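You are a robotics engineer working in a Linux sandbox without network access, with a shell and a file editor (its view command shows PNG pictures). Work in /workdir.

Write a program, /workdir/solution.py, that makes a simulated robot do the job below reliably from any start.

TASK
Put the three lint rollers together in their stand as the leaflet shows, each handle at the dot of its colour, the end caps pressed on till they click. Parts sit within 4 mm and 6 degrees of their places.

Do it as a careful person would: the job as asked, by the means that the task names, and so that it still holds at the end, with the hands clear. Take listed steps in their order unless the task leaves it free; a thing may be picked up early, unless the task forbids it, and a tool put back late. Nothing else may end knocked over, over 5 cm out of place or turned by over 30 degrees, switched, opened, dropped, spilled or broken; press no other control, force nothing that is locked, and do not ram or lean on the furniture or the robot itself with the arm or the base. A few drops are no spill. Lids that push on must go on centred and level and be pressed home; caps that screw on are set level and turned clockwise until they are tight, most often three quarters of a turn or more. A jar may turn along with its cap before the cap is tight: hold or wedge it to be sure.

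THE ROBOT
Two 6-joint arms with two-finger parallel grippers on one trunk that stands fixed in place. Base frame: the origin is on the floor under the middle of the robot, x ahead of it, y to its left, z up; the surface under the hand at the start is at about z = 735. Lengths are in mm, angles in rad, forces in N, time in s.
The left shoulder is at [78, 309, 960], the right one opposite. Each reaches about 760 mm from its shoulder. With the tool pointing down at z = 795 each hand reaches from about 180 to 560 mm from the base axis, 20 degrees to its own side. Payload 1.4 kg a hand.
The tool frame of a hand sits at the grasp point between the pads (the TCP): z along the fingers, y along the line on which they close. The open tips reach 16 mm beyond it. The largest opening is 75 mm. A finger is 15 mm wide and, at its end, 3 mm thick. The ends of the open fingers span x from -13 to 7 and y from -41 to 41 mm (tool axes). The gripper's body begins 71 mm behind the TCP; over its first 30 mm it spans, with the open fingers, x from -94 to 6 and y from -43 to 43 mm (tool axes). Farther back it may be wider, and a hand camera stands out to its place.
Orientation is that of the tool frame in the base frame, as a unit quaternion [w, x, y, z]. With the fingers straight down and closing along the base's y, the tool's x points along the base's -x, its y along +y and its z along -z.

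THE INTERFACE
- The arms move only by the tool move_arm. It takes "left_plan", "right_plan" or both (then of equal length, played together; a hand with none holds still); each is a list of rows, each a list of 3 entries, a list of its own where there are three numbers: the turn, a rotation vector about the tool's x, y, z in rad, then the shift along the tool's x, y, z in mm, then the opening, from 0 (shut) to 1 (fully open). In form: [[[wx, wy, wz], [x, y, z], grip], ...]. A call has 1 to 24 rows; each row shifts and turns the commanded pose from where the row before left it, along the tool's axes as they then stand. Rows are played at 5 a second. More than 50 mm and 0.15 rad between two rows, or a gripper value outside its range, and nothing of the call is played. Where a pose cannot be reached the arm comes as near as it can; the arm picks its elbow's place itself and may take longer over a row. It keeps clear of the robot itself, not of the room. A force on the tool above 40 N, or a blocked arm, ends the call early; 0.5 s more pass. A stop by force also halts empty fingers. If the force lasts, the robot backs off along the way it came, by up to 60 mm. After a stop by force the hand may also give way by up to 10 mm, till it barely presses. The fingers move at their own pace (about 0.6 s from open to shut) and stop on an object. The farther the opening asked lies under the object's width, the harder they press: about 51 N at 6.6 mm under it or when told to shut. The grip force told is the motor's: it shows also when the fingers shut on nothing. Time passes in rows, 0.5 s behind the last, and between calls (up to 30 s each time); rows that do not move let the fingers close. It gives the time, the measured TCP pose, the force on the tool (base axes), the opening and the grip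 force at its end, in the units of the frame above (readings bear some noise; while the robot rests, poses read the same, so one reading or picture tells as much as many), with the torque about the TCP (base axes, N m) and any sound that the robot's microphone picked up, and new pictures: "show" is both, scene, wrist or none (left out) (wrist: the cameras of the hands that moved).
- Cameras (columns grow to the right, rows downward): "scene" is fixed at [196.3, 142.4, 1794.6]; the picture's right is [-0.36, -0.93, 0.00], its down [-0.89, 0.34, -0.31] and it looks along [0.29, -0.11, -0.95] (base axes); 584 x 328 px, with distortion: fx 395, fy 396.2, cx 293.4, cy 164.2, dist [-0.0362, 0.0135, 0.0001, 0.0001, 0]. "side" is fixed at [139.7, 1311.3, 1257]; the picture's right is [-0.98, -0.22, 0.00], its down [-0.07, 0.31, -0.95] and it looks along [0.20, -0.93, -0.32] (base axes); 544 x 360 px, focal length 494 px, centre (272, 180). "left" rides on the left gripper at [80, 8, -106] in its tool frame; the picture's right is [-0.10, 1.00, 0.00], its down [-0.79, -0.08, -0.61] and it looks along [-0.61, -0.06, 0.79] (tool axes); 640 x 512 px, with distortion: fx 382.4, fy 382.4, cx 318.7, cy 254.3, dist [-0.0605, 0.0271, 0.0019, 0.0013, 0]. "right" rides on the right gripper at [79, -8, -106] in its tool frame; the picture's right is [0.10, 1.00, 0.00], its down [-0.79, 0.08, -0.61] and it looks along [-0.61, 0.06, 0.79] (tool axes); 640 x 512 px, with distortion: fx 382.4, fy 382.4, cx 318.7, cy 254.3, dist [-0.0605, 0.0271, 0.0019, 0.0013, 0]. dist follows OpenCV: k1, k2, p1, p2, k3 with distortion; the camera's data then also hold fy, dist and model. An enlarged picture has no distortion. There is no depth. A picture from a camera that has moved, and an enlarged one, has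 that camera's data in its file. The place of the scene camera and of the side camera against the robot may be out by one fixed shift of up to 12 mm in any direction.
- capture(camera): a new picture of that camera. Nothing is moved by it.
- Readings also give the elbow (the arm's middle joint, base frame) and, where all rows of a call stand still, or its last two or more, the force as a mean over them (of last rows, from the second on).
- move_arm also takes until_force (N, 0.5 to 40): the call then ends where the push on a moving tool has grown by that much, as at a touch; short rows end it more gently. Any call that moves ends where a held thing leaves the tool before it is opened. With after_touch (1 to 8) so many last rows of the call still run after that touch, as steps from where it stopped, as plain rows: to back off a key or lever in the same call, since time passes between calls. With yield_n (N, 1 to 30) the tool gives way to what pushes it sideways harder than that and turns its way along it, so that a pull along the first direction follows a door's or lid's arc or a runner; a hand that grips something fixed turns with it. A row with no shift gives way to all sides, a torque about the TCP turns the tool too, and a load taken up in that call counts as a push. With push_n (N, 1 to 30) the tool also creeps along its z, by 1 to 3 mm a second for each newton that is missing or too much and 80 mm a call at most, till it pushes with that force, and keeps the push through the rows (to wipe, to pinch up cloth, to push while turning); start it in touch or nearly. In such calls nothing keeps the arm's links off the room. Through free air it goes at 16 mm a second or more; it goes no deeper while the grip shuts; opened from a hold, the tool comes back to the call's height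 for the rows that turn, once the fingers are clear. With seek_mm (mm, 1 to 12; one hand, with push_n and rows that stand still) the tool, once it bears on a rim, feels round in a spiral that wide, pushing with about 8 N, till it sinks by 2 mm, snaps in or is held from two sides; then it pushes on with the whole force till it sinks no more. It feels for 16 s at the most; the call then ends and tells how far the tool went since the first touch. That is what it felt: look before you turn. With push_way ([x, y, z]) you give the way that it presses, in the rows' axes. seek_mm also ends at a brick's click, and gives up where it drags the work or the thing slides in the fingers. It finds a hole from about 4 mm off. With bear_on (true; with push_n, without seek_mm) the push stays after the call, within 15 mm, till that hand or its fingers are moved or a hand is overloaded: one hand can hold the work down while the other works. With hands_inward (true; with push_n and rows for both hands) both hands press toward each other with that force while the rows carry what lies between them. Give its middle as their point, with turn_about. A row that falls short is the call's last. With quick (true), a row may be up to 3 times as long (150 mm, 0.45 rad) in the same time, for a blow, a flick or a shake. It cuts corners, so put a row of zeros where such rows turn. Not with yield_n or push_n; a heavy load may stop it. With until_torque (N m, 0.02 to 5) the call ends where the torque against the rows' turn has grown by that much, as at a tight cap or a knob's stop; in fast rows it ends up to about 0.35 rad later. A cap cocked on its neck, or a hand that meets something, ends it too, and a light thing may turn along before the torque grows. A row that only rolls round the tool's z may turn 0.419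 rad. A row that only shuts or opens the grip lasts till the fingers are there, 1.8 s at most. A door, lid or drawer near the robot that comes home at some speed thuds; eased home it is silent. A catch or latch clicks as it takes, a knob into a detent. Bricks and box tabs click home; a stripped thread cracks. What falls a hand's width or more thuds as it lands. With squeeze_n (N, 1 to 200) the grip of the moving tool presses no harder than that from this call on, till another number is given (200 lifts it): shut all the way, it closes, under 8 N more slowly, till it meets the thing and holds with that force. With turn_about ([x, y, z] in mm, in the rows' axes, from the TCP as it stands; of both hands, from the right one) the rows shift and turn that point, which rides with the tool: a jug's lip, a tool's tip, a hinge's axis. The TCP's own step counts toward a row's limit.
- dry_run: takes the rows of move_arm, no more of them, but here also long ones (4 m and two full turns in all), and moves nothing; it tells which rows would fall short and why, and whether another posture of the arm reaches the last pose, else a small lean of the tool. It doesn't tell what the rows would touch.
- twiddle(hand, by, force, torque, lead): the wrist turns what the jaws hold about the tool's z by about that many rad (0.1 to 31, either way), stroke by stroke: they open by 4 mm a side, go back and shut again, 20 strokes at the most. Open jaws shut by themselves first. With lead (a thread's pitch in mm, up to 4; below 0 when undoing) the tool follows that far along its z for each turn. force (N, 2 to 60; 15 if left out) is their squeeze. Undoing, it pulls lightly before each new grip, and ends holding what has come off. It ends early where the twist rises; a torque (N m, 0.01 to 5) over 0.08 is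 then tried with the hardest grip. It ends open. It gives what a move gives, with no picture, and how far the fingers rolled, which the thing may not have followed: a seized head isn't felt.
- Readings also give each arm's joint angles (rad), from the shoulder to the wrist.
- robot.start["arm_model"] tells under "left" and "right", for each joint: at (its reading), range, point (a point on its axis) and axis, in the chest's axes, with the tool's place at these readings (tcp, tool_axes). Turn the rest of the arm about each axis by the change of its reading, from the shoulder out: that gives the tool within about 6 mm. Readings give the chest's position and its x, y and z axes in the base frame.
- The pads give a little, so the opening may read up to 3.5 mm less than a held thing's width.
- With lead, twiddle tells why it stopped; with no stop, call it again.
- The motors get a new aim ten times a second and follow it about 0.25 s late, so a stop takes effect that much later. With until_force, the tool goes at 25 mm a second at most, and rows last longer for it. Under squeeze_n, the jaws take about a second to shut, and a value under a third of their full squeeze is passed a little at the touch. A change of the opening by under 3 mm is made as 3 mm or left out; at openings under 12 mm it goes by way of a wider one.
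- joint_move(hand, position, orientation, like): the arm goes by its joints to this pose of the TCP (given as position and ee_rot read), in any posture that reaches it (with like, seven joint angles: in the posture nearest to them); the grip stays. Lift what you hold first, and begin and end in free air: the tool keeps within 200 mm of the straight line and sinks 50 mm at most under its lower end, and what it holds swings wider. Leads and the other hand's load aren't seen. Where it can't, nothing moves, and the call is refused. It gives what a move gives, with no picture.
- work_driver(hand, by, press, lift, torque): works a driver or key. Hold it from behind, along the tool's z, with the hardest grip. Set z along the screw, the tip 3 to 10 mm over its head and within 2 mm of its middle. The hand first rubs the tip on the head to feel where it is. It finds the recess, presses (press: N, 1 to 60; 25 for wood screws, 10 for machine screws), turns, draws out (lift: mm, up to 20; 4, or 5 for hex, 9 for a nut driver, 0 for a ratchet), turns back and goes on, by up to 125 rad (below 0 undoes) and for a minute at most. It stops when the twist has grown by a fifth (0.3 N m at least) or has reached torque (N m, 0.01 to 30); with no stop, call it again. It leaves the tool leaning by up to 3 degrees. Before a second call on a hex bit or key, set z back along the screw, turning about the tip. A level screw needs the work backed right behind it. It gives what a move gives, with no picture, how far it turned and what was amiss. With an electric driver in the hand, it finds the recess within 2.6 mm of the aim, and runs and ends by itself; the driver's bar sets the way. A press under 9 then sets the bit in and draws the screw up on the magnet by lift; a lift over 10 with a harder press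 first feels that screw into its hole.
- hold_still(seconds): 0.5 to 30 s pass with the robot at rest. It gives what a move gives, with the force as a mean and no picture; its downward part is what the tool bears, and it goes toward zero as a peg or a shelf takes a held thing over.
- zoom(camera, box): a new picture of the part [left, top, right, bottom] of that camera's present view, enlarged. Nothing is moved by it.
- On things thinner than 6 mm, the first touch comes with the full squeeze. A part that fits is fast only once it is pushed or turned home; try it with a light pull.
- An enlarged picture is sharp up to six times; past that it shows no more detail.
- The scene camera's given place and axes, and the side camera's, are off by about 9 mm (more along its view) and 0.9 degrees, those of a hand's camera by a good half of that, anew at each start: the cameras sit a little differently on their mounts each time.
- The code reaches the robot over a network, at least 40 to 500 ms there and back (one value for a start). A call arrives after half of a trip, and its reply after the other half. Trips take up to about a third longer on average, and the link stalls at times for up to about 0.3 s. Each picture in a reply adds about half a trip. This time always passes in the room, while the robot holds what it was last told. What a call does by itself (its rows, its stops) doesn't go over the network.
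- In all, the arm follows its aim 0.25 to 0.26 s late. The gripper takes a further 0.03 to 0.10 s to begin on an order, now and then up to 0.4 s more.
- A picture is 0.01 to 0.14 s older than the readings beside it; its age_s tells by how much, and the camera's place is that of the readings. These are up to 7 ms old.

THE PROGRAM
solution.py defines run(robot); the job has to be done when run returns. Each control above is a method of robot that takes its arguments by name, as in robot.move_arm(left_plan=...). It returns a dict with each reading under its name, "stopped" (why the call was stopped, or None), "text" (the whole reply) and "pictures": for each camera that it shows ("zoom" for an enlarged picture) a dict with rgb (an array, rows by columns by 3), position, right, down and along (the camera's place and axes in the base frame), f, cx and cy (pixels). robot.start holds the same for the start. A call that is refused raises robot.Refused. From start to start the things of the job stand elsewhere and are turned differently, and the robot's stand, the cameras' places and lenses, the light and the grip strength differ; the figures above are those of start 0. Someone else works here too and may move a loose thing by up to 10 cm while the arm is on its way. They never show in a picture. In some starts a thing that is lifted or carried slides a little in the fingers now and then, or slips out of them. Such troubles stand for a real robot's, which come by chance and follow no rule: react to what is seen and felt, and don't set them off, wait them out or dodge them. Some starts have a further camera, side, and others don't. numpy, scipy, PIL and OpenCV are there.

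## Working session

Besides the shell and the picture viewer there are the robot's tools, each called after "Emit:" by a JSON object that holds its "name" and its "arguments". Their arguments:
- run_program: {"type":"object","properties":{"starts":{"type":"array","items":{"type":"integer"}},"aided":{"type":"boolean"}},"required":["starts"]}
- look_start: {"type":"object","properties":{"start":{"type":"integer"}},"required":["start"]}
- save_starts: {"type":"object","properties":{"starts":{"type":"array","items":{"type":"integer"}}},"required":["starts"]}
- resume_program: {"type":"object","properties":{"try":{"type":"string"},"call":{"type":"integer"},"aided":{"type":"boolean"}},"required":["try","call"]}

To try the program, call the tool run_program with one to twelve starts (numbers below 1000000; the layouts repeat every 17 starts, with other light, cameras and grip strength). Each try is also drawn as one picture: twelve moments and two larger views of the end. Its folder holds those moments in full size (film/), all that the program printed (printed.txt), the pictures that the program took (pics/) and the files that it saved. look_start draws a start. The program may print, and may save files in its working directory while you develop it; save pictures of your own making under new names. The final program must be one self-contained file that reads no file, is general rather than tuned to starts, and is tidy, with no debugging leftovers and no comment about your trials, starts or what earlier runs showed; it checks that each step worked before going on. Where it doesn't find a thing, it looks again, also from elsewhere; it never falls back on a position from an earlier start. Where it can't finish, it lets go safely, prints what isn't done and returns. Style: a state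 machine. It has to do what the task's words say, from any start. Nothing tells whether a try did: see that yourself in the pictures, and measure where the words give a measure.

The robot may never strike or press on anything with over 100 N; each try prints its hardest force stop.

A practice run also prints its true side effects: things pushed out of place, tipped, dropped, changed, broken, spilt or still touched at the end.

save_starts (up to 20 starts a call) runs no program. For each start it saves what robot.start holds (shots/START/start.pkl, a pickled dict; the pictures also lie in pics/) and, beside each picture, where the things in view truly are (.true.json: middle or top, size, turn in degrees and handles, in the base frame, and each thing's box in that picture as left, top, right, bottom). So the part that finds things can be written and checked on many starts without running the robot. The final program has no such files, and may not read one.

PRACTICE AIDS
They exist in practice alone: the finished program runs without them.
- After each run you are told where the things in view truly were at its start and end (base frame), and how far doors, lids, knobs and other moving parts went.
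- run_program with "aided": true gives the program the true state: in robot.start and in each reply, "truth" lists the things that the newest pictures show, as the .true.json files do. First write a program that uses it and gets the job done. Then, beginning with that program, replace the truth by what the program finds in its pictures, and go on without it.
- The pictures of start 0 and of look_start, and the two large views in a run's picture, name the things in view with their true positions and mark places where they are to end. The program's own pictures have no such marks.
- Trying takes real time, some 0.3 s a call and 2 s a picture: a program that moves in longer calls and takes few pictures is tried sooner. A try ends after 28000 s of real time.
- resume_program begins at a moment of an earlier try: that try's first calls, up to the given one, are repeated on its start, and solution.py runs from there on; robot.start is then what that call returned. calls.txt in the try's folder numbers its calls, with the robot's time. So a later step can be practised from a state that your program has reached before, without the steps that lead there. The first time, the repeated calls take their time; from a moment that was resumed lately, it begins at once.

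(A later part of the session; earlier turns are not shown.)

```bash
cd /workdir; sed -n 330,440p src/e_rig.py; cat src/f_plan.py
```

```text
    def parking(self, arm):
        """The joint angles with the arm aside at which it hides the least of the table."""
        ground, options = box(np.arange(200, 700, 20), np.arange(-260, 600, 20), [TABLE + 20]), []
        for yaw, radius in ((65, 290), (100, 290), (135, 290), (135, 400)):
            turn = arm.side * yaw * DEG
            q = arm.inverse(pose(tool_axes(turn, 15 * DEG), apply(arm.mount, rot(turn * UP) @ (radius, 0, 45))))
            options.append((self.shaded(ground, arm.limbs(q)).sum() + 0.3 * yaw + 0.1 * radius, q))
        return min(options, key=lambda option: option[0])[1]

    def park(self, arm):
        if np.abs(arm.home - arm.q).max() > 0.05:
            self.travel(arm, arm.home)

    def inland(self, points):
        """How far these points lie inside the box round all places where things were found, which is surely table."""
        places = np.array(self.sightings)[:, :2]
        return np.minimum(points[..., :2] - places.min(0), places.max(0) - points[..., :2]).min(-1)

    def miss(self, part):
        """Notes that a close look did not find the part, so that a thing which only resembles it is passed over."""
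        part.lost = True
        self.misses.append(part.middle)

    def vacant(self, part):
        """Whether nothing else stands where the part is taken to be."""
        cloud = apply(part.pose, part.shape.cloud)
        others = [other for other in self.parts if other.parent is self.world and not other.lost]
        return TRUNK.gap(cloud, np.eye(4)) > -15 and all(
            np.linalg.norm(other.middle - part.middle) > 25 and other.shape.gap(cloud, other.pose) > -6 for other in others)

    def miscoloured(self, view, part, T):
        """Whether a handle lacks the colour of a free dot, or a cap's top or a refill's hole is brighter than the table."""
        stand = self.parts[0]
        if part.kind == "handle" and stand.tints is not None:
            def dot(tints):
                gaps = np.abs(stand.tints - tints.mean(0)).sum(1)
                return gaps.argmin() if gaps.min() < 0.25 else None
            taken = [dot(other.tints) for other in self.parts if other.kind == "handle" and not other.lost]
            return dot(view.tints(T, SWATCHES["handle"])) in taken + [None]
        if part.kind in ("cap", "refill") and abs(part.pose[2, 2]) > 0.9:
            heights = part.shape.points[:, 2]
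            top, table = (np.median(view.colours(view.pixels(apply(T, ring)))[:, 0])
                          for ring in (circle(5, heights.max()), circle(32, heights.min())))
            return top > min(1.12 * table, 235)
        return False

    def find(self, view, camera, part):
        """Searches the table in the picture for a lost part."""
        before, options, known = part.pose, [], part.tints is not None
        for rest in RESTS[part.kind][:None if known else 1]:
            for T in view.remember((part.kind, rest[0]), sweep, camera.pose, part.shape, *rest):
                part.T, part.parent = T, self.world
                if not self.vacant(part) or (known and part.kind == "stand" and T[:3, 0] @ before[:3, 0] < 0):
                    continue
                ray = pose(turn_onto(UP, camera.pose[:3, 3] - part.middle), part.middle)
                depth = np.sqrt(self.filter.doubt(self.world, camera)[2, 2]) + 1
                cov = part.on_table(*SEARCH_DOUBT[part.kind]) + part.about(ray, (0, 0, depth), (1, 1, 0))
                fit = Fit(view, self.visible(view, camera, part), inv(camera.pose) @ T, cov)
                misses = sum(np.linalg.norm(place - part.middle) < 12 for place in self.misses)
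                hidden = 1 - fit.expected / len(part.shape.edges(inv(fit.guess)[:3, 3])[0])
                doubts = 0.4 * hidden + 0.06 * misses + 0.3 * self.miscoloured(view, part, fit.T)
                options.append((fit.good * fit.share - doubts, fit, T))
        merit, fit, part.T = max(options + [(0.68, None, before)], key=lambda option: option[0])
        if fit:
            self.filter.forget(part.at, part.on_table(25, 8))
            self.take_in(camera, part, fit)
            part.lost = part.sought = False
            if part.kind != "leaflet" and not known:
                self.sightings += [part.middle, part.pose[:3, 3]]
            if part.kind == "handle" or not known:
                part.tints = view.tints(fit.T, SWATCHES.get(part.kind, np.zeros((1, 3))))

    def note_clutter(self, view):
        """Takes whatever else shows more than a straight edge on the table to be an obstacle as high as a bottle."""
        field = view.field(1.5).copy()
        for part in self.parts:
            if not part.lost:
                u = view.pixels(apply(inv(self.scene.pose) @ part.pose, part.shape.points)).astype(np.int32)
                outline = cv2.convexHull(u)
                cv2.fillConvexPoly(field, outline, (0, 0))
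                cv2.polylines(field, [outline], True, (0, 0), 60)
        strong = (np.linalg.norm(field, axis=-1) > 0.55).astype(np.float32)
        bent = cv2.blur(strong, (45, 45)) - np.linalg.norm(cv2.blur(unit(field) * strong[..., None], (45, 45)), axis=-1)
        ground = box(np.arange(*AREA[0], 8.0), np.arange(*AREA[1], 8.0), [TABLE])
        u = view.pixels(apply(inv(self.scene.pose), ground))
        ground = ground[(sample(cv2.blur(strong, (13, 13)), u) > 0.12) & (sample(bent, u) > 0.025)]
        ground = ground[~self.shaded(ground)]
        rays = self.scene.pose[:3, 3] - ground
        self.clutter = np.vstack([ground + rays * height / rays[:, 2:] for height in (10, 45, 80)])

    def overview(self, points):
        """One sharp picture from above of all around these points, pieced together from enlargements."""
        plain = View(self.robot.start["pictures"]["scene"])
        u = plain.pixels(apply(inv(self.scene.pose), points))
        u = u[plain.shows(u, 0)]
        scale = np.linalg.norm(self.scene.pose[:3, 3] - points.mean(0)) * 1.5 / plain.f[0]
        tile = plain.size / scale
        corner = np.clip(u.min(0) - 10, 0, plain.size - tile)
        cells = np.unique(((u - corner) // (tile - 6)).astype(int), axis=0)
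        f, centre = plain.f[0] * scale, (plain.centre - corner) * scale
        size = tuple(int(n) for n in (cells.max(0) + 1) * (tile - 6) * scale + 30)
        canvas = np.zeros((size[1], size[0], 3), np.uint8)
        for cell in cells:
            low = np.clip(corner + cell * (tile - 6), 0, plain.size - tile - 1e-3)
            piece = self.robot.zoom(camera="scene", box=np.r_[low, low + tile].tolist())["pictures"]["zoom"]
            k = f / piece["f"]
            M = np.array([[k, 0, centre[0] - k * piece["cx"]], [0, k, centre[1] - k * piece["cy"]]])
            cv2.warpAffine(piece["rgb"], M, size, canvas, cv2.INTER_CUBIC, cv2.BORDER_TRANSPARENT)
        return View({"rgb": canvas, "f": f, "cx": centre[0], "cy": centre[1]})


# ---------------------------------------------------------------- planning

# height: where on its axis the part is pinched; width: how thick it is there; mouth and seat: the heights at which
# its underside meets its support and comes to rest, over the stand's foot or the handle's; bevel: the depth of the lead-in;
# tilts: by how many degrees it may lean when it is let go on the table, so that it falls onto its foot (a cap: or its edge).
Kind = collections.namedtuple("Kind", "height width opening squeeze mouth bevel seat tilts")
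KINDS = {"handle": Kind(140, 8, 28, 200, STAND_TOP, 4, 8, (0,)),
         "spool": Kind(54, 23, 50, 22, HANDLE_LENGTH, 1, COLLAR_TOP, (0, 10, 18)),
         "refill": Kind(48, 38, 62, 12, COLLAR_TOP + SPOOL_HEIGHT, 1, COLLAR_TOP + FLANGE_TOP, (0, 10, 18)),
         "cap": Kind(8.5, 36, 56, 42, HANDLE_LENGTH, 1, COLLAR_TOP + SPOOL_HEIGHT, (0, 40, 105))}
ROD_END = HANDLE_LENGTH - 5.5    # where a lying handle is pinched to raise it
# Points of the tool: where the pads take a thing, where they take a low one, and where a loosely held rod turns.
PAD, TIP, PIVOT = (-3, 0, 2), (0, 0, 11), (6, 0, 11)

# grasp: the tool's pose that takes the part; rest: where it is put on the table, if not straight on the stand.
Plan = collections.namedtuple("Plan", "merit arm grasp rest")
NO_PLAN = Plan(-np.inf, None, None, None)


def best(options):
    """The option whose first entry, its merit, is the highest."""
    return max(options, key=lambda option: option[0], default=NO_PLAN)


def turned(part, T, angle):
    """The pose T turned about the vertical through the part's middle."""
    middle = apply(T, part.shape.centre)
    return shift(*middle) @ pose(rot(angle * UP)) @ shift(*-middle) @ T


def pitch_of(hold):
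    """The pitch in degrees of a tool that has the pose hold on an upright part."""
    return np.arctan2(-hold[2, 0], -hold[2, 2]) / DEG


class Planner:
    """Finds how to bring one part from where it is to its place."""

    def __init__(self, rig, part, place):
        self.rig, self.part, self.kind, self.place = rig, part, KINDS[part.kind], place
        self.cloud = rig.obstacles(part)
        self.crowd = np.vstack([self.cloud, rig.clutter])

    def merit(self, arm, poses, opening):
        """How well these tool poses suit the arm, by the room its joints and its hand have."""
        hand = hand_shape(opening)
        heights = apply(poses[0], hand.points[hand.points[:, 2] < 0])[:, 2] - TABLE
        if heights.min() < 6 or arm.margin(arm.inverse(poses[0])) < -0.1:
            return -np.inf
        margin = min(arm.margin(arm.solve(T, 1)) for T in poses)
        if margin < 0.06:
            return -np.inf
        gap, unknown = (min(hand.gap(cloud, T) for T in poses) for cloud in (self.cloud, self.rig.clutter))
        if gap < 4:
            return -np.inf
        aside = angle_between(poses[0][:3, 1], np.cross(UP, (poses[0] - arm.mount)[:3, 3])) / DEG
        change = RNG.uniform(0, 5 * int(self.part.failures))    # what has failed is tried in another way
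        return min(margin, 0.2) * 50 + min(margin, 0.45) * 20 + min(gap, 20) + 0.7 * np.clip(unknown, -20, 15) - 0.08 * aside - change

    def grasps(self, T, height=None):
        """The ways to take the part from the pose T, the best first."""
        point = apply(T, (0, 0, height or self.kind.height))
        point[2] = max(point[2], TABLE + 8.5)
        pad = shift(*(TIP if point[2] < TABLE + 25 or self.part.kind == "cap" else PAD))
        found = []
        for arm, pitch in itertools.product(self.rig.arms, (-28, -20, -10, 0, 8, 15, 22, 30, 38, 46, 55)):
            if abs(T[2, 2]) > 0.9:
                yaws = heading((T - arm.mount)[:3, 3]) + np.array([0, -15, 15, -30, 30, -50, 50, -70, 70, -95, 95]) * DEG
            else:
                yaws = heading(T[:3, 2]) + np.array([0, np.pi])
            tools = [pose(tool_axes(yaw, pitch * DEG), point) @ inv(pad) for yaw in yaws]
            plans = [Plan(self.merit(arm, [tool, shift(z=35) @ tool, tool @ shift(z=-65)], self.kind.opening), arm, tool, None)
                     for tool in tools]
            found += [best(plans)] if self.part.kind in ROUND and len(yaws) > 2 else plans
        return sorted((plan for plan in found if plan.merit > -np.inf), key=lambda plan: -plan.merit)

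    def put(self, arm, hold, T, lift, turns):
        """The merit and the best of these turns of the pose T, for a tool that has the pose hold on the part."""
        options = []
        for turn in turns:
            tool = turned(self.part, T, turn * DEG) @ hold
            options.append((self.merit(arm, [tool, shift(z=lift) @ tool, tool @ shift(z=-60)], self.kind.width + 16), turn))
        return best(options)

    def put_on(self, arm, hold):
        """The merit and the turn for the part's place on the stand."""
        turns, pitch = range(0, 360, 15 if self.part.kind in ROUND else 180), pitch_of(hold)
        merit, turn = self.put(arm, hold, self.place(self.kind.seat), self.kind.mouth + 32 - self.kind.seat, turns)
        return merit - 0.15 * abs(pitch - 18) - max(0, -pitch) if -25 < pitch < 62 else -np.inf, turn

    def path(self, arm, ways, margin):
        """The joint angles for these pairs of poses of the tool and the handle, or None if one is out of reach or not free."""
        path = []
        for tool, T in ways[::-1]:
            path.insert(0, arm.solve(tool, 2))
            if arm.margin(path[0]) < margin or min(hand_shape(8).gap(self.cloud, tool), self.part.shape.gap(self.cloud, T)) < 80 * margin:
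                return None
        return path

    def raising(self, arm, tool, T, margin):
        """How to stand a lying handle up: the joint angles that raise its rod with the butt on the table,
        its pose in the hand after that, and the joint angles that turn it upright just over the table."""
        butt, pivot, rod = apply(T, (0, 0, 5)) - 4 * UP, apply(tool, PIVOT), unit(T[:3, 2] * (1, 1, 0))
        across, pitch = np.cross(rod, UP), np.arcsin(tool[:3, 2] @ rod) / DEG
        options = itertools.product(range(-10, 25, 5), range(0, 150, 30), (40, 46, 52)) if tool[:3, 0] @ rod < 0 else []
        for last, drag, lean in sorted(options, key=lambda option: np.dot(option, (8, 1, 6))):
            if drag and self.rig.inland(butt - drag * rod) < -12:
                continue
            rise, ways = (last + 90 - lean) * DEG, []
            for k in np.linspace(0.1, 1, 7):
                raised = shift(*(butt - k * (5 * rise + drag) * rod)) @ pose(rot(across * k * rise)) @ shift(*-butt)
                tilted = rot(across * k * k * (last - pitch) * DEG) @ tool[:3, :3]
                ways.append((pose(tilted, apply(raised, pivot)) @ inv(shift(*PIVOT)), raised @ T))
            hand, handle = ways[-1]
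            foot, turn = apply(handle, (0, 0, 5)), rotvec(turn_onto(handle[:3, 2], UP))
            moves = [shift(*(foot + k * (butt + 35 * rod - foot))[:2], TABLE + 18) @ pose(rot(k * turn)) @ shift(*-foot)
                     for k in np.linspace(0, 1, 5)]
            ways += [(move @ hand, move @ handle) for move in moves]
            path = self.path(arm, ways + [(ways[-1][0] @ shift(z=-35), ways[-1][1])], margin)
            if path:
                return path[:7], inv(hand) @ handle, path[7:-1]
        return None

    def direct(self, T):
        """The best plan that takes the part from the pose T straight to the stand, or that raises a lying handle."""
        if T[2, 2] > 0.9:
            pairs = [(plan, self.put_on(plan.arm, inv(T) @ plan.grasp)[0]) for plan in self.grasps(T)]
            return best(plan._replace(merit=0.7 * min(plan.merit, other) + 0.3 * max(plan.merit, other)) for plan, other in pairs)
        grasps = self.grasps(T, ROD_END) if self.part.kind == "handle" else []
        grasps.sort(key=lambda plan: 25 * plan.grasp[:3, 2] @ T[:3, 2] - plan.merit)
        return next((plan for plan in grasps if self.raising(plan.arm, plan.grasp, T, 0.1)), NO_PLAN)

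    def free_spots(self, count):
        """Clear places on the table, between those where things have been found."""
        ends = np.array(self.rig.sightings)[RNG.integers(len(self.rig.sightings), size=(400, 2)), :2]
        spots = ends[:, 0] + RNG.random((400, 1)) * (ends[:, 1] - ends[:, 0])
        room = np.minimum([np.linalg.norm(self.crowd[:, :2] - spot, axis=1).min() for spot in spots], self.rig.inland(spots) + 25)
        far = np.max([np.linalg.norm(spots - arm.mount[:2, 3], axis=1) for arm in self.rig.arms], 0)
        chosen = []
        for k in np.argsort(0.15 * far - np.minimum(room, 75)):
            if len(chosen) < count and room[k] > 32 and all(np.linalg.norm(spots[k] - other) > 50 for other in chosen):
                chosen.append(spots[k])
        return chosen

    def carry(self, plan, R, spot, turns):
        """The plan with the part put down at this spot, with the axes R turned by the best of these angles."""
        T = resting(self.part.shape, R, spot)
        merit, turn = self.put(plan.arm, inv(self.part.pose) @ plan.grasp, T, 35, turns)
        return plan._replace(merit=min(plan.merit, merit), rest=turned(self.part, T, turn * DEG))

    def carries(self, grasps, tilt):
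        """For one free spot after another, the best plan that stands the part there, leaning by at most tilt."""
        holds = [inv(self.part.pose) @ plan.grasp for plan in grasps[:24]]
        pitches = [pitch_of(hold) - np.clip(pitch_of(hold) - 10, -tilt, tilt) for hold in holds]
        axes = [tool_axes(0, pitch * DEG) @ hold[:3, :3].T for hold, pitch in zip(holds, pitches)]
        axes = axes if tilt else [turn_onto(R[:, 2], UP) @ R for R in axes]
        for spot in self.free_spots(10):
            yield best(self.carry(plan, R, spot, range(0, 360, 20)) for plan, R in zip(grasps, axes))

    def turn_round(self, grasps):
        """The plan that lays a lying part elsewhere, turned as far as can be to the heading at which it is easiest to raise."""
        part, spots = self.part, self.free_spots(12)
        for aside, spot in itertools.product((0, 30, -30, 60, -60, 90, -90), spots):
            way = (spot - self.rig.arms[0].mount[:2, 3]) * (-1 if part.kind in ROUND else 1)
            R = rot((heading(way) + aside * DEG - heading(part.pose[:3, 2])) * UP) @ part.pose[:3, :3]
            if part.shape.gap(self.crowd, resting(part.shape, R, spot)) > 15:
                plan = best(self.carry(plan, R, spot, [0]) for plan in grasps)
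                if plan.merit > 0 and np.abs(plan.rest - part.pose)[:2].max(0) @ (0, 0, 100, 1) > 50:
                    return plan
        return NO_PLAN

    def plan(self):
        """Straight to the stand where that goes well, else by way of a better place or posture on the table."""
        part, direct = self.part, self.direct(self.part.pose)
        if direct.merit > (20 if part.upright else -np.inf):
            return direct
        grasps = self.grasps(part.pose)
        if part.upright:
            enough = max(direct.merit, 0) + 5
            better = (plan for plan in self.carries(grasps, 0)
                      if plan.merit > (enough if direct.arm else -20) and self.direct(plan.rest).merit > enough)
            return next(better, direct)
        tilts = [tilt for tilt in self.kind.tilts if tilt < angle_between(part.pose[:3, 2], UP) / DEG - 45]
        return next((plan for tilt in tilts for plan in self.carries(grasps, tilt) if plan.merit > 0), None) or self.turn_round(grasps)
```

```bash
cd /workdir; sed -n 1,260p src/g_job.py
```

```text
# ---------------------------------------------------------------- the job

class Job:
    """The state machine. Each state is a method that returns the next one; a Trouble leads to recover."""

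    PATIENCE = 6    # failures after which a part is given up

    def __init__(self, robot):
        self.rig = Rig(robot)
        self.stand, self.leaflet = self.rig.parts[:2]
        self.rollers = [[], [], []]
        self.arm, self.part, self.socket, self.plan = self.rig.arms[0], None, None, NO_PLAN
        self.turn = None
        self.clicked = False
        self.troubles = self.attempts = 0

    def run(self, state):
        while state:
            try:
                state = state()
            except (Trouble, self.rig.robot.Refused) as trouble:
                print("Trouble:", trouble)
                self.troubles += 1
                state = self.recover if self.troubles < 30 else self.give_up

    # ---- what is known

    @property
    def kind(self):
        return KINDS[self.part.kind]

    def planner(self):
        return Planner(self.rig, self.part, self.place)

    def loose(self, kind):
        return [part for part in self.rig.parts if part.kind == kind and not any(part in roller for roller in self.rollers)]

    def socket_of(self, handle):
        """The socket whose dot has the handle's colour."""
        handles = [part for part in self.rig.parts if part.kind == "handle" and part.tints is not None]
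        tints = np.array([part.tints.mean(0) for part in handles])
        orders = itertools.permutations(range(3), len(handles))
        return min(orders, key=lambda order: np.abs(tints - self.stand.tints[list(order)]).sum())[handles.index(handle)]

    def place(self, height):
        """The upright pose of the present part at this height over its support's foot."""
        T = self.stand.pose @ shift(SOCKET_XS[self.socket], SOCKET_Y, height)
        if self.part.kind != "handle":
            T[:3, 3] = apply(self.rollers[self.socket][0].pose, (0, 0, height))
        return T

    def height(self):
        """How high the part's underside is over its support's foot."""
        return (self.part.pose - self.place(0))[2, 3]

    def built(self):
        return [self.stand] + sum(self.rollers, [])

    def mount(self, part, doubt=0):
        """Takes the part to sit in its place on the present roller."""
        seat = KINDS[part.kind].seat
        if part.kind == "handle":
            part.parent, part.T = self.stand, shift(SOCKET_XS[self.socket], SOCKET_Y, seat)
        else:
            part.parent, part.T = self.rollers[self.socket][0], shift(z=seat)
        part.lost = False
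        self.rig.filter.forget(part.at, part.slack() + doubt)

    def holding(self):
        return self.arm.held is not None and -4 < self.arm.opening - self.kind.width < 3

    def check_hold(self):
        if not self.holding():
            raise Trouble(f"the {self.part.kind} has slipped out of the fingers")

    def look(self, others=()):
        """Follows these things and the held part in a picture from the hand."""
        rig, arm, part = self.rig, self.arm, self.part
        self.check_hold()
        view = rig.capture(arm)
        seen = [rig.see(view, arm.camera, other) for other in others]
        if rig.see(view, arm.camera, part) is False and not self.find_in_hand(view, range(-40, 41, 10)):
            raise Trouble(f"the {part.kind} is not seen in the fingers")
        return seen

    def find_in_hand(self, view, angles):
        """Finds a part that has turned or slid between the fingers."""
        rig, arm, part = self.rig, self.arm, self.part
        before, fits = part.T, []
        pivot = shift(*apply(before, apply(inv(before), PIVOT) * UP))
        for angle in angles:
            part.T = pivot @ pose(rot([0, angle * DEG, 0])) @ inv(pivot) @ before
            doubt = part.about(arm.pose @ pivot, (4, 0.7, 4), (2, 5, 2)) + spread((0, 0, 8), (0, 0, 10))
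            fits.append(Fit(view, rig.visible(view, arm.camera, part), inv(arm.camera.pose) @ part.pose, doubt))
        fit = max(fits, key=lambda fit: fit.good * (fit.count * fit.share - 0.3 * fit.surprise))
        part.T = arm.camera.T @ fit.T if fit.good else before
        if fit.good:
            rig.filter.forget(part.at, fit.cov)
            rig.take_in(arm.camera, part, fit)
        return fit.good

    def let_go(self):
        """Opens the fingers and draws them back."""
        rig, arm, part = self.rig, self.arm, self.part
        rig.set_opening(arm, self.kind.width + 16)
        rig.filter.attach(part, rig.world)
        arm.held = None
        rig.back_off(arm, -60 * arm.pose[:3, 2])

    # ---- states: finding and choosing

    def survey(self):
        """Takes stock from above, with the arms out of the way."""
        rig = self.rig
        for arm in rig.arms:
            rig.park(arm)
        view = rig.overview(box(np.arange(*AREA[0], 20), np.arange(*AREA[1], 20), (TABLE, TABLE + 80)))
        for part in rig.parts:
            if not part.lost and part.parent is rig.world and part is not self.leaflet:
                part.lost = rig.see(view, rig.scene, part) is False
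        for part in rig.parts:
            if part.lost:
                rig.find(rig.whole_scene() if part is self.leaflet else view, rig.scene, part)
        rig.note_clutter(view)
        return self.choose

    def search(self):
        """Looks for what is not seen from above with the cameras of the hands, for the stand before all else."""
        rig = self.rig
        wanted = [self.stand] if self.stand.lost else [part for part in rig.parts[2:] if part.lost and not part.sought]
        spots = box((300, 450, 600), (-200, 0, 200, 380, 530), [TABLE])
        for spot in sorted(spots, key=lambda spot: np.linalg.norm(spot - wanted[0].middle)):
            self.arm = arm = rig.arms[int(spot[1] < 0)]
            if not (arm.calibrated or self.stand.lost):
                return self.calibrate
            rig.park(rig.other(arm))
            arm.grip = 1.0
            if rig.vantage(arm, spot, 380, (0, 20, -20)[int(wanted[0].failures / 2) % 3]):
                view = rig.capture(arm)
                for part in wanted:
                    if part.lost:
                        rig.find(view, arm.camera, part)
                if not any(part.lost for part in wanted):
                    return self.choose
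        for part in wanted:
            part.sought, part.failures = part.lost, part.failures + 2 * part.lost
        return self.survey if self.stand.failures < self.PATIENCE else self.give_up

    def choose(self):
        """Picks the next part in the leaflet's order, and plans how to move it."""
        rig = self.rig
        if self.arm.held:
            return self.bring if self.attempts < 2 and self.plan.rest is None and not self.stand.lost else self.put_back
        if self.stand.lost or any(part.lost and not part.sought for part in rig.parts[2:]):
            return self.search
        for step, kind in enumerate(STEPS):
            parts = [part for part in self.loose(kind) if part.failures < self.PATIENCE]
            sockets = [socket for socket, roller in enumerate(self.rollers) if len(roller) == step]
            if parts and sockets:
                break
        else:
            return self.inspect
        if self.part not in parts or self.plan.rest is None or self.part.lost:
            self.part = min(parts, key=lambda part: (part.lost, part.failures, np.linalg.norm(part.middle - self.stand.middle)))
        if self.part.lost:
            self.part.sought = False
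            return self.search
        self.socket = self.socket_of(self.part) if kind == "handle" else sockets[0]
        self.plan = self.planner().plan()
        if self.plan.merit == -np.inf:
            raise Trouble(f"there is no way to take a {kind}")
        self.arm = self.plan.arm
        rig.park(rig.other(self.arm))
        return self.fetch if self.arm.calibrated else self.calibrate

    def calibrate(self):
        """Learns the errors of the arm and its camera from the fingers and the stand."""
        rig, arm, seen = self.rig, self.arm, 0
        rig.park(rig.other(arm))
        arm.grip = 1.0
        for distance, turn in ((420, 0), (340, 15), (340, -15), (480, 10), (380, -25)):
            if rig.vantage(arm, self.stand.middle, distance, turn) and rig.look(arm, [self.stand], fingers=True)[self.stand]:
                rig.look(arm, rig.parts[2:])
                seen += 1
            if seen == 2:
                arm.calibrated = True
                return self.choose
        self.stand.lost = True
        raise Trouble("the hand's camera does not find the stand")

    # ---- states: taking

    def fetch(self):
        """Closes in on the part, looking at each stage, and pinches it."""
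        rig, arm, part, kind = self.rig, self.arm, self.part, self.kind
        hold = inv(part.pose) @ self.plan.grasp
        low = apply(self.plan.grasp, TIP)[2] < TABLE + 25
        pad = TIP if low else PAD

        def confirm(others=(), **options):
            if rig.look(arm, [part, *others], **options)[part] is False:
                rig.miss(part)
                raise Trouble(f"a {part.kind} is not where it was")

        arm.grip = kind.opening / OPEN
        if not part.upright and rig.vantage(arm, part.middle, 280):
            confirm(other for other in self.loose("handle") if other is not part)
        rig.travel(arm, arm.reach(part.pose @ hold @ shift(z=-65)))
        confirm(fingers=True)
        rig.slide(arm, part.pose @ hold @ shift(z=-25), step=15)
        confirm(still=not part.upright)    # the fingers' shadow across a rod looks like its end
        rig.slide(arm, shift(z=3 * low) @ part.pose @ hold, step=5)
        for _ in range(3):
            target = apply(part.pose @ hold, pad)
            rig.settle(arm, pad, target, (1.5, 1.5, 1.2) if low else (2.5, 2.5, 4))
            confirm(still=not part.upright)
            if np.linalg.norm(apply(part.pose @ hold, pad) - target) < 1.5:
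                break
        pivoting = not part.upright and self.plan.rest is None
        if pivoting:
            self.pinch_lightly()
        else:
            rig.set_opening(arm, 0, rows=6, squeeze_n=kind.squeeze)
        if not -4 < arm.opening - kind.width < 3:
            raise Trouble(f"the fingers did not close on the {part.kind}")
        rig.filter.attach(part, arm)
        arm.held, self.clicked, self.attempts = part, False, 0
        part.T = shift(y=-apply(part.T, apply(hold, pad) * UP)[1]) @ part.T
        rig.filter.loosen(part.at, part.about(arm.pose, (1, 0.5, 1), (1.5, 1, 2)))
        return self.raise_handle if pivoting else self.lift

    def pinch_lightly(self):
        """Takes the rod's end so lightly that it can turn between the fingers."""
        rig, arm = self.rig, self.arm
        for tries in range(16):
            rig.set_opening(arm, 14, squeeze_n=200)
            rig.set_opening(arm, arm.light_gap, rows=5)
            forces = [arm.squeeze] + [rig.rest(arm).squeeze for _ in range(3)]
            say('   pinch', arm.light_gap, arm.opening, forces)
            if min(forces) > 0.8 and 1.4 < np.mean(forces) < 2.5 + 0.1 * tries:
                return
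            arm.light_gap += 0.15 if np.mean(forces) > 2 else -0.15
        arm.light_gap = Arm.light_gap
        raise Trouble("no light hold on the rod")

    def raise_handle(self):
        """Lifts the rod's end, so that the handle's weight turns it between the fingers; then grips it and turns it upright."""
        rig, arm, part = self.rig, self.arm, self.part
        way = self.planner().raising(arm, arm.pose, part.pose, 0.05)
        if not way:
            self.let_go()
            raise Trouble("a handle cannot be raised where it lies")
        raising, part.T, standing = way
        rig.follow(arm, raising, step=12, rest=1)
        rig.set_opening(arm, 0, rows=5, squeeze_n=200)
        rig.filter.forget(part.at, part.about(arm.pose @ shift(*PIVOT), (2, 0.5, 2), (1.5, 5, 2)) + spread((0, 0, 3), (0, 0, 4)))
        self.plan = self.plan._replace(rest=part.pose)
        self.check_hold()
```

```bash
cd /workdir; sed -n 260,490p src/g_job.py; cat dev/log.py dev/sub.py
```

```text
        self.check_hold()
        rig.follow(arm, standing, step=12, rest=1)
        return self.stand_handle

    def stand_handle(self):
        """Sees, also from above, how the handle hangs, and corrects that till it would stand by itself."""
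        rig, arm, part = self.rig, self.arm, self.part
        self.look()
        for _ in range(3):
            rig.filter.loosen(part.at, part.about(arm.pose @ shift(*PIVOT), 0.3, (0.3, 1.5, 0.3)))
            rig.see(rig.overview(apply(part.pose, part.shape.points)), rig.scene, part)
            watch(rig, part.middle, 3)
            rest = resting(part.shape, turn_onto(part.pose[:3, 2], UP) @ part.pose[:3, :3], part.middle[:2])
            tools = [shift(z=height) @ rest @ inv(part.T) for height in (10, -2)]
            if min(arm.margin(arm.solve(tool)) for tool in tools) < 0.03:
                rest = resting(part.shape, part.pose[:3, :3], part.middle[:2])
            if angle_between(part.pose[:3, 2], rest[:3, 2]) < 1.5 * DEG:
                break
            rig.slide(arm, tools[0], step=8, rest=1)
        self.plan = self.plan._replace(rest=rest)
        return self.release

    def lift(self):
        """Lifts the part a little, and puts it down again if it has slid far in the fingers."""
        rest, hold = self.part.pose, self.part.T
        self.rig.slide(self.arm, shift(z=35) @ self.arm.pose, step=15)
        self.look()
        if np.linalg.norm((self.part.T - hold)[:3, 3]) > 15 and self.part.upright:
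            self.plan = self.plan._replace(rest=rest)
        return self.bring if self.plan.rest is None else self.set_down

    # ---- states: putting

    def set_down(self):
        """Carries the part to its place on the table, where it can be taken anew."""
        self.rig.travel(self.arm, self.arm.reach(shift(z=30) @ self.plan.rest @ inv(self.part.T)))
        self.part.failures += 0.5
        if self.part.kind == "handle" and self.plan.rest[2, 2] > 0.9:
            return self.stand_handle
        self.look()
        return self.release

    def release(self):
        """Lowers the part onto the table, lets go, and sees how it has come to rest."""
        rig, arm, part, rest = self.rig, self.arm, self.part, self.plan.rest
        self.check_hold()
        rig.slide(arm, shift(z=-1.5) @ rest @ inv(part.T), step=5)
        watch(rig, part.middle, 3)
        self.let_go()
        axis = UP * np.round(rest[2, 2]) if abs(rest[2, 2]) > 0.5 else rest[:3, 2] * (1, 1, abs(rest[2, 2]) < 0.12)
        part.T = resting(part.shape, turn_onto(part.pose[:3, 2], axis) @ part.pose[:3, :3], part.middle[:2])
        rig.filter.forget(part.at, part.on_table(2 + 25 * angle_between(rest[:3, 2], axis), 3))
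        if rig.look(arm, [part])[part] is False:
            part.lost = True
            raise Trouble(f"the {part.kind} is not where it was put")
        return self.choose

    def put_back(self):
        """Gets rid of a part that cannot be fitted as it is held."""
        planner, grasps = self.planner(), [Plan(np.inf, self.arm, self.arm.pose, None)]
        plans = (plan for tilt in (*self.kind.tilts, 180) for plan in planner.carries(grasps, tilt) if plan.merit > -np.inf)
        self.plan = next(plans, NO_PLAN)
        if self.plan.rest is None:
            raise Trouble(f"there is no place to put the {self.part.kind} down")
        return self.set_down

    def tool_for(self, height):
        """The tool's pose that holds the part upright at this height over its support's foot."""
        return turned(self.part, self.place(height), self.turn * DEG) @ inv(self.part.T)

    def bring(self):
        """Carries the part to above its support, and sees that the stand is still there."""
        rig, arm, kind = self.rig, self.arm, self.kind
        merit, self.turn = self.planner().put_on(arm, inv(self.part.T))
        if merit == -np.inf:
            return self.put_back
        stops = [self.tool_for(kind.mouth + 32)]
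        if self.part.kind == "handle":
            tool = self.tool_for(kind.mouth + 55)
            back = max(0, 3.2 * np.arccos(-tool[2, 2]) / DEG - 45) * unit(tool[:3, 0] * (1, 1, 0))
            stops[:0] = [T for T in (shift(*share * back) @ tool for share in (1, 0.7, 0.4)) if rig.suits(arm, T, 20)][:1]
        for tool in stops:
            rig.travel(arm, arm.reach(tool))
            seen = self.look(self.built())
            if seen.count(False) > seen.count(True):
                self.stand.lost = True
                raise Trouble("the stand is not where it was")
        return self.insert

    def insert(self):
        """Lines the part up and feeds it on. Where it meets a rim instead, that tells its height, and it is tried again."""
        rig, arm, part, kind = self.rig, self.arm, self.part, self.kind
        roller = self.rollers[self.socket]
        for aside in ((0, 0), (0, 0), (1.8, 0), (-1.8, 0), (0, 1.5), (0, -1.5), (3.5, 0), (-3.5, 0)):
            aside = shift(*aside @ unit(arm.pose[:3, :2].T * (1, 1, 0)))
            rig.slide(arm, self.tool_for(kind.mouth + 17))
            self.look(self.built())
            foot, drift = part.T[:3, 3], arm.levers(part.T[:3, 3])[:, 1]
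            rig.slide(arm, shift(*(9 * drift / drift[2])) @ aside @ self.tool_for(kind.mouth - 1), step=4)
            self.look(self.built())
            target = (aside @ self.place(kind.mouth - kind.bevel))[:3, 3]
            within = 0.5 + 0.1 * kind.bevel
            settled = rig.settle(arm, foot, target, (within, within, 1), along_shoulder=True)
            if settled:
                watch(rig, part.pose[:3, 3], 6)
                rig.nudge(arm, np.eye(6)[1] * (kind.mouth - 11 - self.height()) / drift[2])
                watch(rig, part.pose[:3, 3], 6)
            if not roller and 1.5 < kind.mouth - self.height() < 6:
                rig.push_down(arm, foot, 10)
                watch(rig, part.pose[:3, 3], 6)
            if self.height() < kind.mouth - 4 - kind.bevel / 2 and np.linalg.norm((part.pose - self.place(0))[:2, 3]) < 8:
                return self.press if part.kind == "cap" else self.seat
            if roller and self.height() < kind.mouth + 6 and settled:
                self.look(other for other in self.built() if other not in roller)
                touching = shift(z=kind.mouth - self.height()) @ part.pose
                rig.filter.observe(roller[0], part, inv(roller[0].pose) @ touching, np.diag([0, 0, 5, 0, 0, 0]))
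                watch(rig, part.pose[:3, 3], 6)
                self.mount(roller[0])
            if not settled:
                rig.travel(arm, arm.reach(self.tool_for(kind.mouth + 20)))
        raise Trouble(f"the {part.kind} does not go on")

    def press(self):
        """Presses the cap down, harder each time, till it clicks."""
        rig, arm = self.rig, self.arm
        for force in (10, 15, 19, 23, 26, 29, 32, 34):
            rig.sounds.clear()
            rig.push_down(arm, self.part.T[:3, 3], force)
            say('   push', force, rig.sounds)
            watch(rig, self.part.pose[:3, 3], 6)
            if rig.sounds[-1:] == ["snap"]:
                self.clicked = True
                return self.seat
            if not self.holding() or abs(self.height() - self.kind.seat - 2) > 7:
                break
        raise Trouble("the cap does not click")

    def seat(self):
        """Lowers the part home and lets go."""
        rig, arm, part = self.rig, self.arm, self.part
        if part.kind != "cap":
            home = self.place(self.kind.seat - 5)
            home[:2, 3] = apply(self.stand.pose, (SOCKET_XS[self.socket], SOCKET_Y, 0))[:2]
            rig.slide(arm, turned(part, home, self.turn * DEG) @ inv(part.T), step=6)
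        watch(rig, part.pose[:3, 3] + 40 * UP, 6)
        self.let_go()
        return self.check

    # ---- states: checking

    def sits(self, part):
        """Whether the hand's camera sees the part at its height on the present roller, or at least nothing against that."""
        rig, arm, verdicts = self.rig, self.arm, []
        self.mount(part, spread((0.5, 0.5, 5), 1))
        for distance, turn in ((300, 0), (260, 20), (260, -20)):
            if rig.vantage(arm, self.stand.middle + 70 * UP, distance, turn):
                verdicts.append(rig.look(arm, [other for other in self.built() if other is not part] + [part])[part])
                if verdicts[-1]:
                    say('   sits', part.T[2, 3] - KINDS[part.kind].seat)
                    return abs(part.T[2, 3] - KINDS[part.kind].seat) < 4
        return False not in verdicts

    def check(self):
        """Makes sure that the part has come to rest in its place."""
        rig, part, roller = self.rig, self.part, self.rollers[self.socket]
        if roller:
            self.mount(roller[0])
        sits = self.sits(part)
        if sits and (part.kind != "cap" or (self.clicked and rig.sounds[-1:] != ["pop"])):
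            self.mount(part)
            roller.append(part)
            return self.choose
        rig.filter.attach(part, rig.world)
        part.lost, part.failures = not sits, part.failures + 1
        return self.choose if sits else self.survey

    def inspect(self):
        """Looks once more at the top part of each roller, and takes up the work again where one is amiss."""
        for self.socket, roller in enumerate(self.rollers):
            if roller and not self.sits(roller[-1]):
                part = roller.pop()
                self.rig.filter.attach(part, self.rig.world)
                part.lost, part.failures = True, part.failures + 1
                return self.survey
        return self.finish

    def recover(self):
        """Gets the hand clear after a step that failed."""
        rig, arm, part = self.rig, self.arm, self.part
        if part is None:
            return self.survey
        part.failures += 1
        self.attempts += 1
        over = arm.held and self.socket is not None and np.linalg.norm((part.pose - self.place(0))[:2, 3]) < 25
        if self.holding():
            rig.back_off(arm, UP * (max(0, self.kind.mouth + 25 - self.height()) if over else 25))
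            return self.survey
        if arm.held:
            rig.filter.attach(part, rig.world)
            arm.held, part.lost = None, True
        elif arm.opening < self.kind.opening - 2 and arm.pose[2, 3] < TABLE + 200:
            rig.set_opening(arm, self.kind.opening)
        rig.back_off(arm, -50 * arm.pose[:3, 2])
        return self.check if over else self.survey

    def give_up(self):
        """Puts down what is held, as well as it can."""
        with contextlib.suppress(Trouble, self.rig.robot.Refused):
            if self.holding() and self.put_back() == self.set_down:
                state = self.set_down
                while self.arm.held:
                    state = state()
        return self.finish

    def finish(self):
        """Takes the hands clear and tells what is left to do."""
        for arm in self.rig.arms:
            with contextlib.suppress(Trouble, self.rig.robot.Refused):
                self.rig.park(arm)
        missing = [f"{kind} of roller {k + 1}" for k, roller in enumerate(self.rollers) for kind in STEPS[len(roller):]]
        print("Not done: " + ", ".join(missing) if missing else "All three rollers are together in their stand.")


def run(robot):
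    job = Job(robot)
    job.run(job.survey)
# ---- development only
import pickle,time,os,sys,traceback
np.set_printoptions(precision=2,suppress=True,linewidth=220)
LOG=open('dev.txt','w');SHOTS=[];CUR={}
def say(*a):
    print(*[f'{x:.2f}' if isinstance(x,(float,np.floating)) else x for x in a],file=LOG,flush=True)
def tw(d): return np.r_[d[:3],d[3:]/DEG]
class Spy:
    def __init__(s,robot): s.r=robot;s.start=robot.start;s.Refused=robot.Refused;s.n=0;s.t=0;s.truth=robot.start.get('truth');s.last=robot.start
    def __getattr__(s,name):
        def call(**k):
            out=getattr(s.r,name)(**k);s.n+=1
            if 'truth' in out: s.truth=out['truth']
            if 'time' in out and 'left_position' in out: s.t=out['time'];s.last=out
            extra=[l for l in out['text'].split('\n') if not l.startswith(('stops so far','left_','right_','time','chest','left j','right j','truth'))] if name not in('capture','zoom') else []
            if out.get('stopped') or extra: say(f'   #{s.n} {name}',out.get('stopped'),'|',' '.join(extra)[:300])
            if out.get('pictures'): CUR['pic']=list(out['pictures'].values())[0]
            return out
        return call
_capture=Rig.capture
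def capture(self,arm,*a,**k):
    v=_capture(self,arm,*a,**k);name=arm.name;v.n=self.robot.n;v.marks=[];v.pic=CUR['pic'];v.arm=name;v.opening=arm.opening;v.mount=arm.camera.T.copy();flush();SHOTS.append(v);return v
Rig.capture=capture
def flush():
    while SHOTS:
        v=SHOTS.pop();im=v.rgb.copy()
        for name,T,X,good in v.marks:
            for p in v.pixels(apply(T,X)): cv2.circle(im,(int(p[0]*8),int(p[1]*8)),7,(0,255,0) if good else (255,0,255),-1,cv2.LINE_AA,3)
        cv2.imwrite(f'v{v.n:04d}.jpg',im[...,::-1],[1,85])
        pickle.dump(dict(pic={**v.pic,'rgb':cv2.imencode('.png',v.rgb)[1]},marks=v.marks,arm=v.arm,opening=v.opening,mount=v.mount),open(f'v{v.n:04d}.pkl','wb'))
_Fit=Fit.__init__
def fit_init(self,*a,**k):
    _Fit(self,*a,**k);CUR.setdefault('fits',[]).append(self)
Fit.__init__=fit_init
def name_of(r,p): return p.kind+str([q for q in r.parts if q.kind==p.kind].index(p))
def report(view,name,good):
    fits=CUR.get('fits',[])
    if not fits: return
    f=max(fits,key=lambda f:f.share)
    if hasattr(view,'marks'): view.marks.append((name,f.T,f.edges(f.T)[0],good))
    say(f'     v{getattr(view,"n",0)} {name} {good}',' '.join(f'[{f.count} {f.share:.2f} u{f.support:.2f} s{f.surprise:.0f}]' for f in fits),np.round(tw(untwist(inv(f.guess)@f.T)),1))
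_see=Rig.see
def see(self,view,camera,part,*a,**k):
    CUR['fits']=[];good=_see(self,view,camera,part,*a,**k)
    if good is not None or CUR['fits'][0].expected>=30: report(view,name_of(self,part),good)
    return good
Rig.see=see
_sf=Rig.see_fingers
def see_fingers(self,view,arm):
    CUR['fits']=[];good=_sf(self,view,arm);report(view,'fingers',good);return good
Rig.see_fingers=see_fingers
def side(r,P,z=5,cam='side'):
    c=r.robot.start['pictures'].get(cam)
    if c is None: return
    d=np.array(P)-c['position'];H,W=c['rgb'].shape[:2]
    u=c['cx']+c['f']*(d@c['right'])/(d@c['along']);v=c['cy']+c['f']*(d@c['down'])/(d@c['along'])
    u=np.clip(u,W/z/2,W-W/z/2-.01);v=np.clip(v,H/z/2,H-H/z/2-.01)
    p=r.robot.zoom(camera=cam,box=[float(b) for b in(u-W/z/2,v-H/z/2,u+W/z/2,v+H/z/2)])['pictures']['zoom']
    cv2.imwrite(f's{r.robot.n:04d}.jpg',p['rgb'][...,::-1])

def watch(r,P,z=4):
    state(r,JOB.arm,'  watch')
    if os.path.exists('/workdir/tmp/zoom'): side(r,P,z)
def state(r,a,tag):
    extra=''
    if a.held:
        h=a.held;extra=f'| in hand {np.round(apply(h.T,(0,0,KINDS[h.kind].height)),1)} a{np.degrees(np.arctan2(-h.T[0,2],-h.T[2,2])):.0f} tilt {np.degrees(np.arccos(min(1,h.pose[2,2]))):.1f}'
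        if JOB.socket is not None and np.linalg.norm(JOB.place(0)[:2,3]-h.pose[:2,3])<30:
            z=JOB.height();extra+=f' off {np.round((h.pose-JOB.place(min(z,KINDS[h.kind].mouth)))[:2,3],1)} h{z:.1f}'
    if a.held and a.held.kind=='handle' and r.robot.truth:
        t=min((t for t in (r.robot.truth['things'] if isinstance(r.robot.truth,dict) else r.robot.truth) if 'centre' in t),key=lambda t:np.linalg.norm(t['centre']-a.held.middle));extra+=f' true {np.round(t["centre"]-a.held.middle,1)}'
    say(f'#{r.robot.n} t{r.robot.t}',tag,a.name[0],np.round(a.pose[:3,3]),'p%.0f'%np.degrees(np.arccos(-a.pose[2,2])),'o',a.opening,'g',r.robot.last[a.name+'_grip_force'],'F',a.force,extra)
def traced(name):
    f=getattr(Job,name)
    def g(self):
        state(self.rig,self.arm,name.upper()+(' '+name_of(self.rig,self.part) if self.part else ''))
        if name in SNAP: snap(self,name)
        try: return f(self)
        except Trouble as t: say('!!!! TROUBLE',t);raise
    g.__name__=name;setattr(Job,name,g)
for _n in 'survey bring choose calibrate fetch raise_handle stand_handle release lift set_down put_back insert seat check recover finish search press give_up inspect'.split():
    if hasattr(Job,_n): traced(_n)
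_plan=Planner.plan
def plan(self):
    t=time.process_time();p=_plan(self);say('   plan',name_of(self.rig,self.part),np.round(self.part.middle),p.merit,p.arm and p.arm.name,'' if p.grasp is None else 'pitch %.0f yaw %.0f'%(np.degrees(np.arctan2(-p.grasp[2,0],-p.grasp[2,2])),np.degrees(heading(p.grasp[:3,1]))-90),'' if p.rest is None else np.round(p.rest[:3,3]),'cpu',time.process_time()-t);return p
Planner.plan=plan
_settle=Rig.settle
def settle(self,arm,point,target,*a,**k):
    n=self.robot.n;e=apply(arm.pose,point)-target;ok=_settle(self,arm,point,target,*a,**k);say('   settle',ok,(self.robot.n-n),np.round(e,1),'->',np.round(apply(arm.pose,point)-target,1));return ok
Rig.settle=settle
_find=Rig.find
def find(self,view,camera,part):
    CUR['fits']=[];_find(self,view,camera,part);say('   find',name_of(self,part),not part.lost,np.round(part.middle),np.sort([round(f.share,2) for f in CUR['fits']])[::-1][:5])
Rig.find=find
_clutter=Rig.note_clutter
def note_clutter(self,view):
    _clutter(self,view);n=self.robot.n;cv2.imwrite(f'over{n:04d}.png',view.rgb[...,::-1]);pickle.dump(dict(f=view.f[0],cx=view.centre[0],cy=view.centre[1],T=camera_pose(self.robot.start['pictures']['scene']),T2=self.scene.pose),open(f'over{n:04d}.pkl','wb'))
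    im=view.rgb.copy();C=inv(self.scene.pose)
    for p in view.pixels(apply(C,self.clutter)): cv2.circle(im,(int(p[0]),int(p[1])),3,(255,0,255),-1)
    for part in self.parts:
        if not part.lost:
            for p in view.pixels(apply(C@part.pose,part.shape.edges(inv(C@part.pose)[:3,3])[0])): cv2.circle(im,(int(p[0]),int(p[1])),2,(0,255,0),-1)
    cv2.imwrite(f'map{n:04d}.jpg',cv2.resize(im[...,::-1],None,fx=.6,fy=.6,interpolation=cv2.INTER_AREA))
Rig.note_clutter=note_clutter
SNAP=('choose','bring','insert','seat','recover','press','check','survey')
class Pk(pickle.Pickler):
    def persistent_id(s,o):
        if isinstance(o,Spy): return 'spy'
        if isinstance(o,Shape): return 'S'+[k for k in SHAPES if SHAPES[k] is o][0]
        if isinstance(o,type) and globals().get(o.__name__) is o: return 'C'+o.__name__
class Un(pickle.Unpickler):
    def persistent_load(s,i): return s.spy if i=='spy' else SHAPES[i[1:]] if i[0]=='S' else globals()[i[1:]]
    def find_class(s,m,n): return globals()[n] if n in('Plan','Job','Rig','Filter','Frame','Arm','Part','View') else super().find_class(m,n)
def snap(job,name):
    try:
        with open(f'job{job.rig.robot.n:04d}_{name}.pkl','wb') as f: Pk(f).dump(job)
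    except Exception as e: say('snap failed',repr(e)[:200])
def restore(robot):
    """resume: /workdir/tmp/resume names a job pickle"""
    path=open('/workdir/tmp/resume').read().strip();spy=Spy(robot);base=os.path.basename(path)
    spy.n=int(base[3:7]);spy.t=robot.start.get('time',0);spy.start=pickle.load(open(os.path.dirname(path)+'/first.pkl','rb'));spy.last=spy.start
    pickle.dump(spy.start,open('first.pkl','wb'))
    u=Un(open(path,'rb'));u.spy=spy;job=u.load()
    for a in job.rig.arms:
        if not hasattr(a,'bracket'): a.bracket=inv(a.nominal(np.delete(spy.start[a.name+'_joint angles'],2)))@camera_pose(spy.start['pictures'][a.name])
    job.rig.sounds=getattr(job.rig,'sounds',[])
    return job,base[8:-4]
def run(robot):
    global JOB
    t0=time.time()
    try:
        if robot.start.get('time',1)>0:
            JOB,first=restore(robot)
            if 'experiment' in globals(): experiment(JOB)
            else: JOB.run(getattr(JOB,first))
        else:
            pickle.dump(robot.start,open('first.pkl','wb'));JOB=Job(Spy(robot));JOB.run(JOB.survey)
    except Exception: say(traceback.format_exc())
    flush();say('END real',time.time()-t0)
def side_check(job):
    """lateral offset (along the side picture's right) between the held part's foot and the support's top, by the side camera"""
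    r=job.rig;part=job.part;c=r.robot.start['pictures'].get('side')
    if c is None: return
    side(r,part.pose[:3,3],6);v=View(CUR['pic']);cam=Frame(camera_pose(c));res=[]
    roller=job.rollers[job.socket];sup=roller[-1] if roller else None
    if sup is None: return
    f0=Fit(v,r.visible(v,cam,sup),inv(cam.pose)@sup.pose,sup.about(pose(p=sup.middle),15,1));C=sup.pose@inv(f0.T);cam=Frame(C)
    for p,z in((part,0),(roller[0],170) if part.kind!='refill' else (roller[1],79)):
        f=Fit(v,r.visible(v,cam,p),inv(C)@p.pose,p.about(pose(p=apply(p.pose,(0,0,z))),2.5,1));res.append((apply(f.T,(0,0,z))-apply(f.guess,(0,0,z)),f.count,f.share))
    say('   SIDE err(right,down)',(res[0][0]-res[1][0])[:2],[(x[1],round(x[2],2)) for x in res],f0.share)
_nudge=Rig.nudge
def nudge(self,arm,move,*a,**k):
    q=arm.q.copy();r=_nudge(self,arm,move,*a,**k)
    if os.path.exists('/workdir/tmp/nudges'): say('     nudge',np.round(move/DEG,2),'got',np.round((arm.q-q)/DEG,2),'up',np.round(arm.leads[0]/DEG,2),'dn',np.round(arm.leads[1]/DEG,2))
    return r
Rig.nudge=nudge
A,B,C,D,E,F=['/workdir/src/'+n for n in('a_head.py','b_shapes.py','c_vision.py','d_model.py','e_rig.py','f_plan.py')];G='/workdir/src/g_job.py'
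L='/workdir/dev/log.py'
def sub(path,a,b,n=1):
    s=open(path).read();assert s.count(a)>=1,(path,a);open(path,'w').write(s.replace(a,b) if n==0 else s.replace(a,b,n))
def between(path,a,b,new):
    s=open(path).read();i=s.index(a);j=s.index(b,i);open(path,'w').write(s[:i]+new+s[j:])
```

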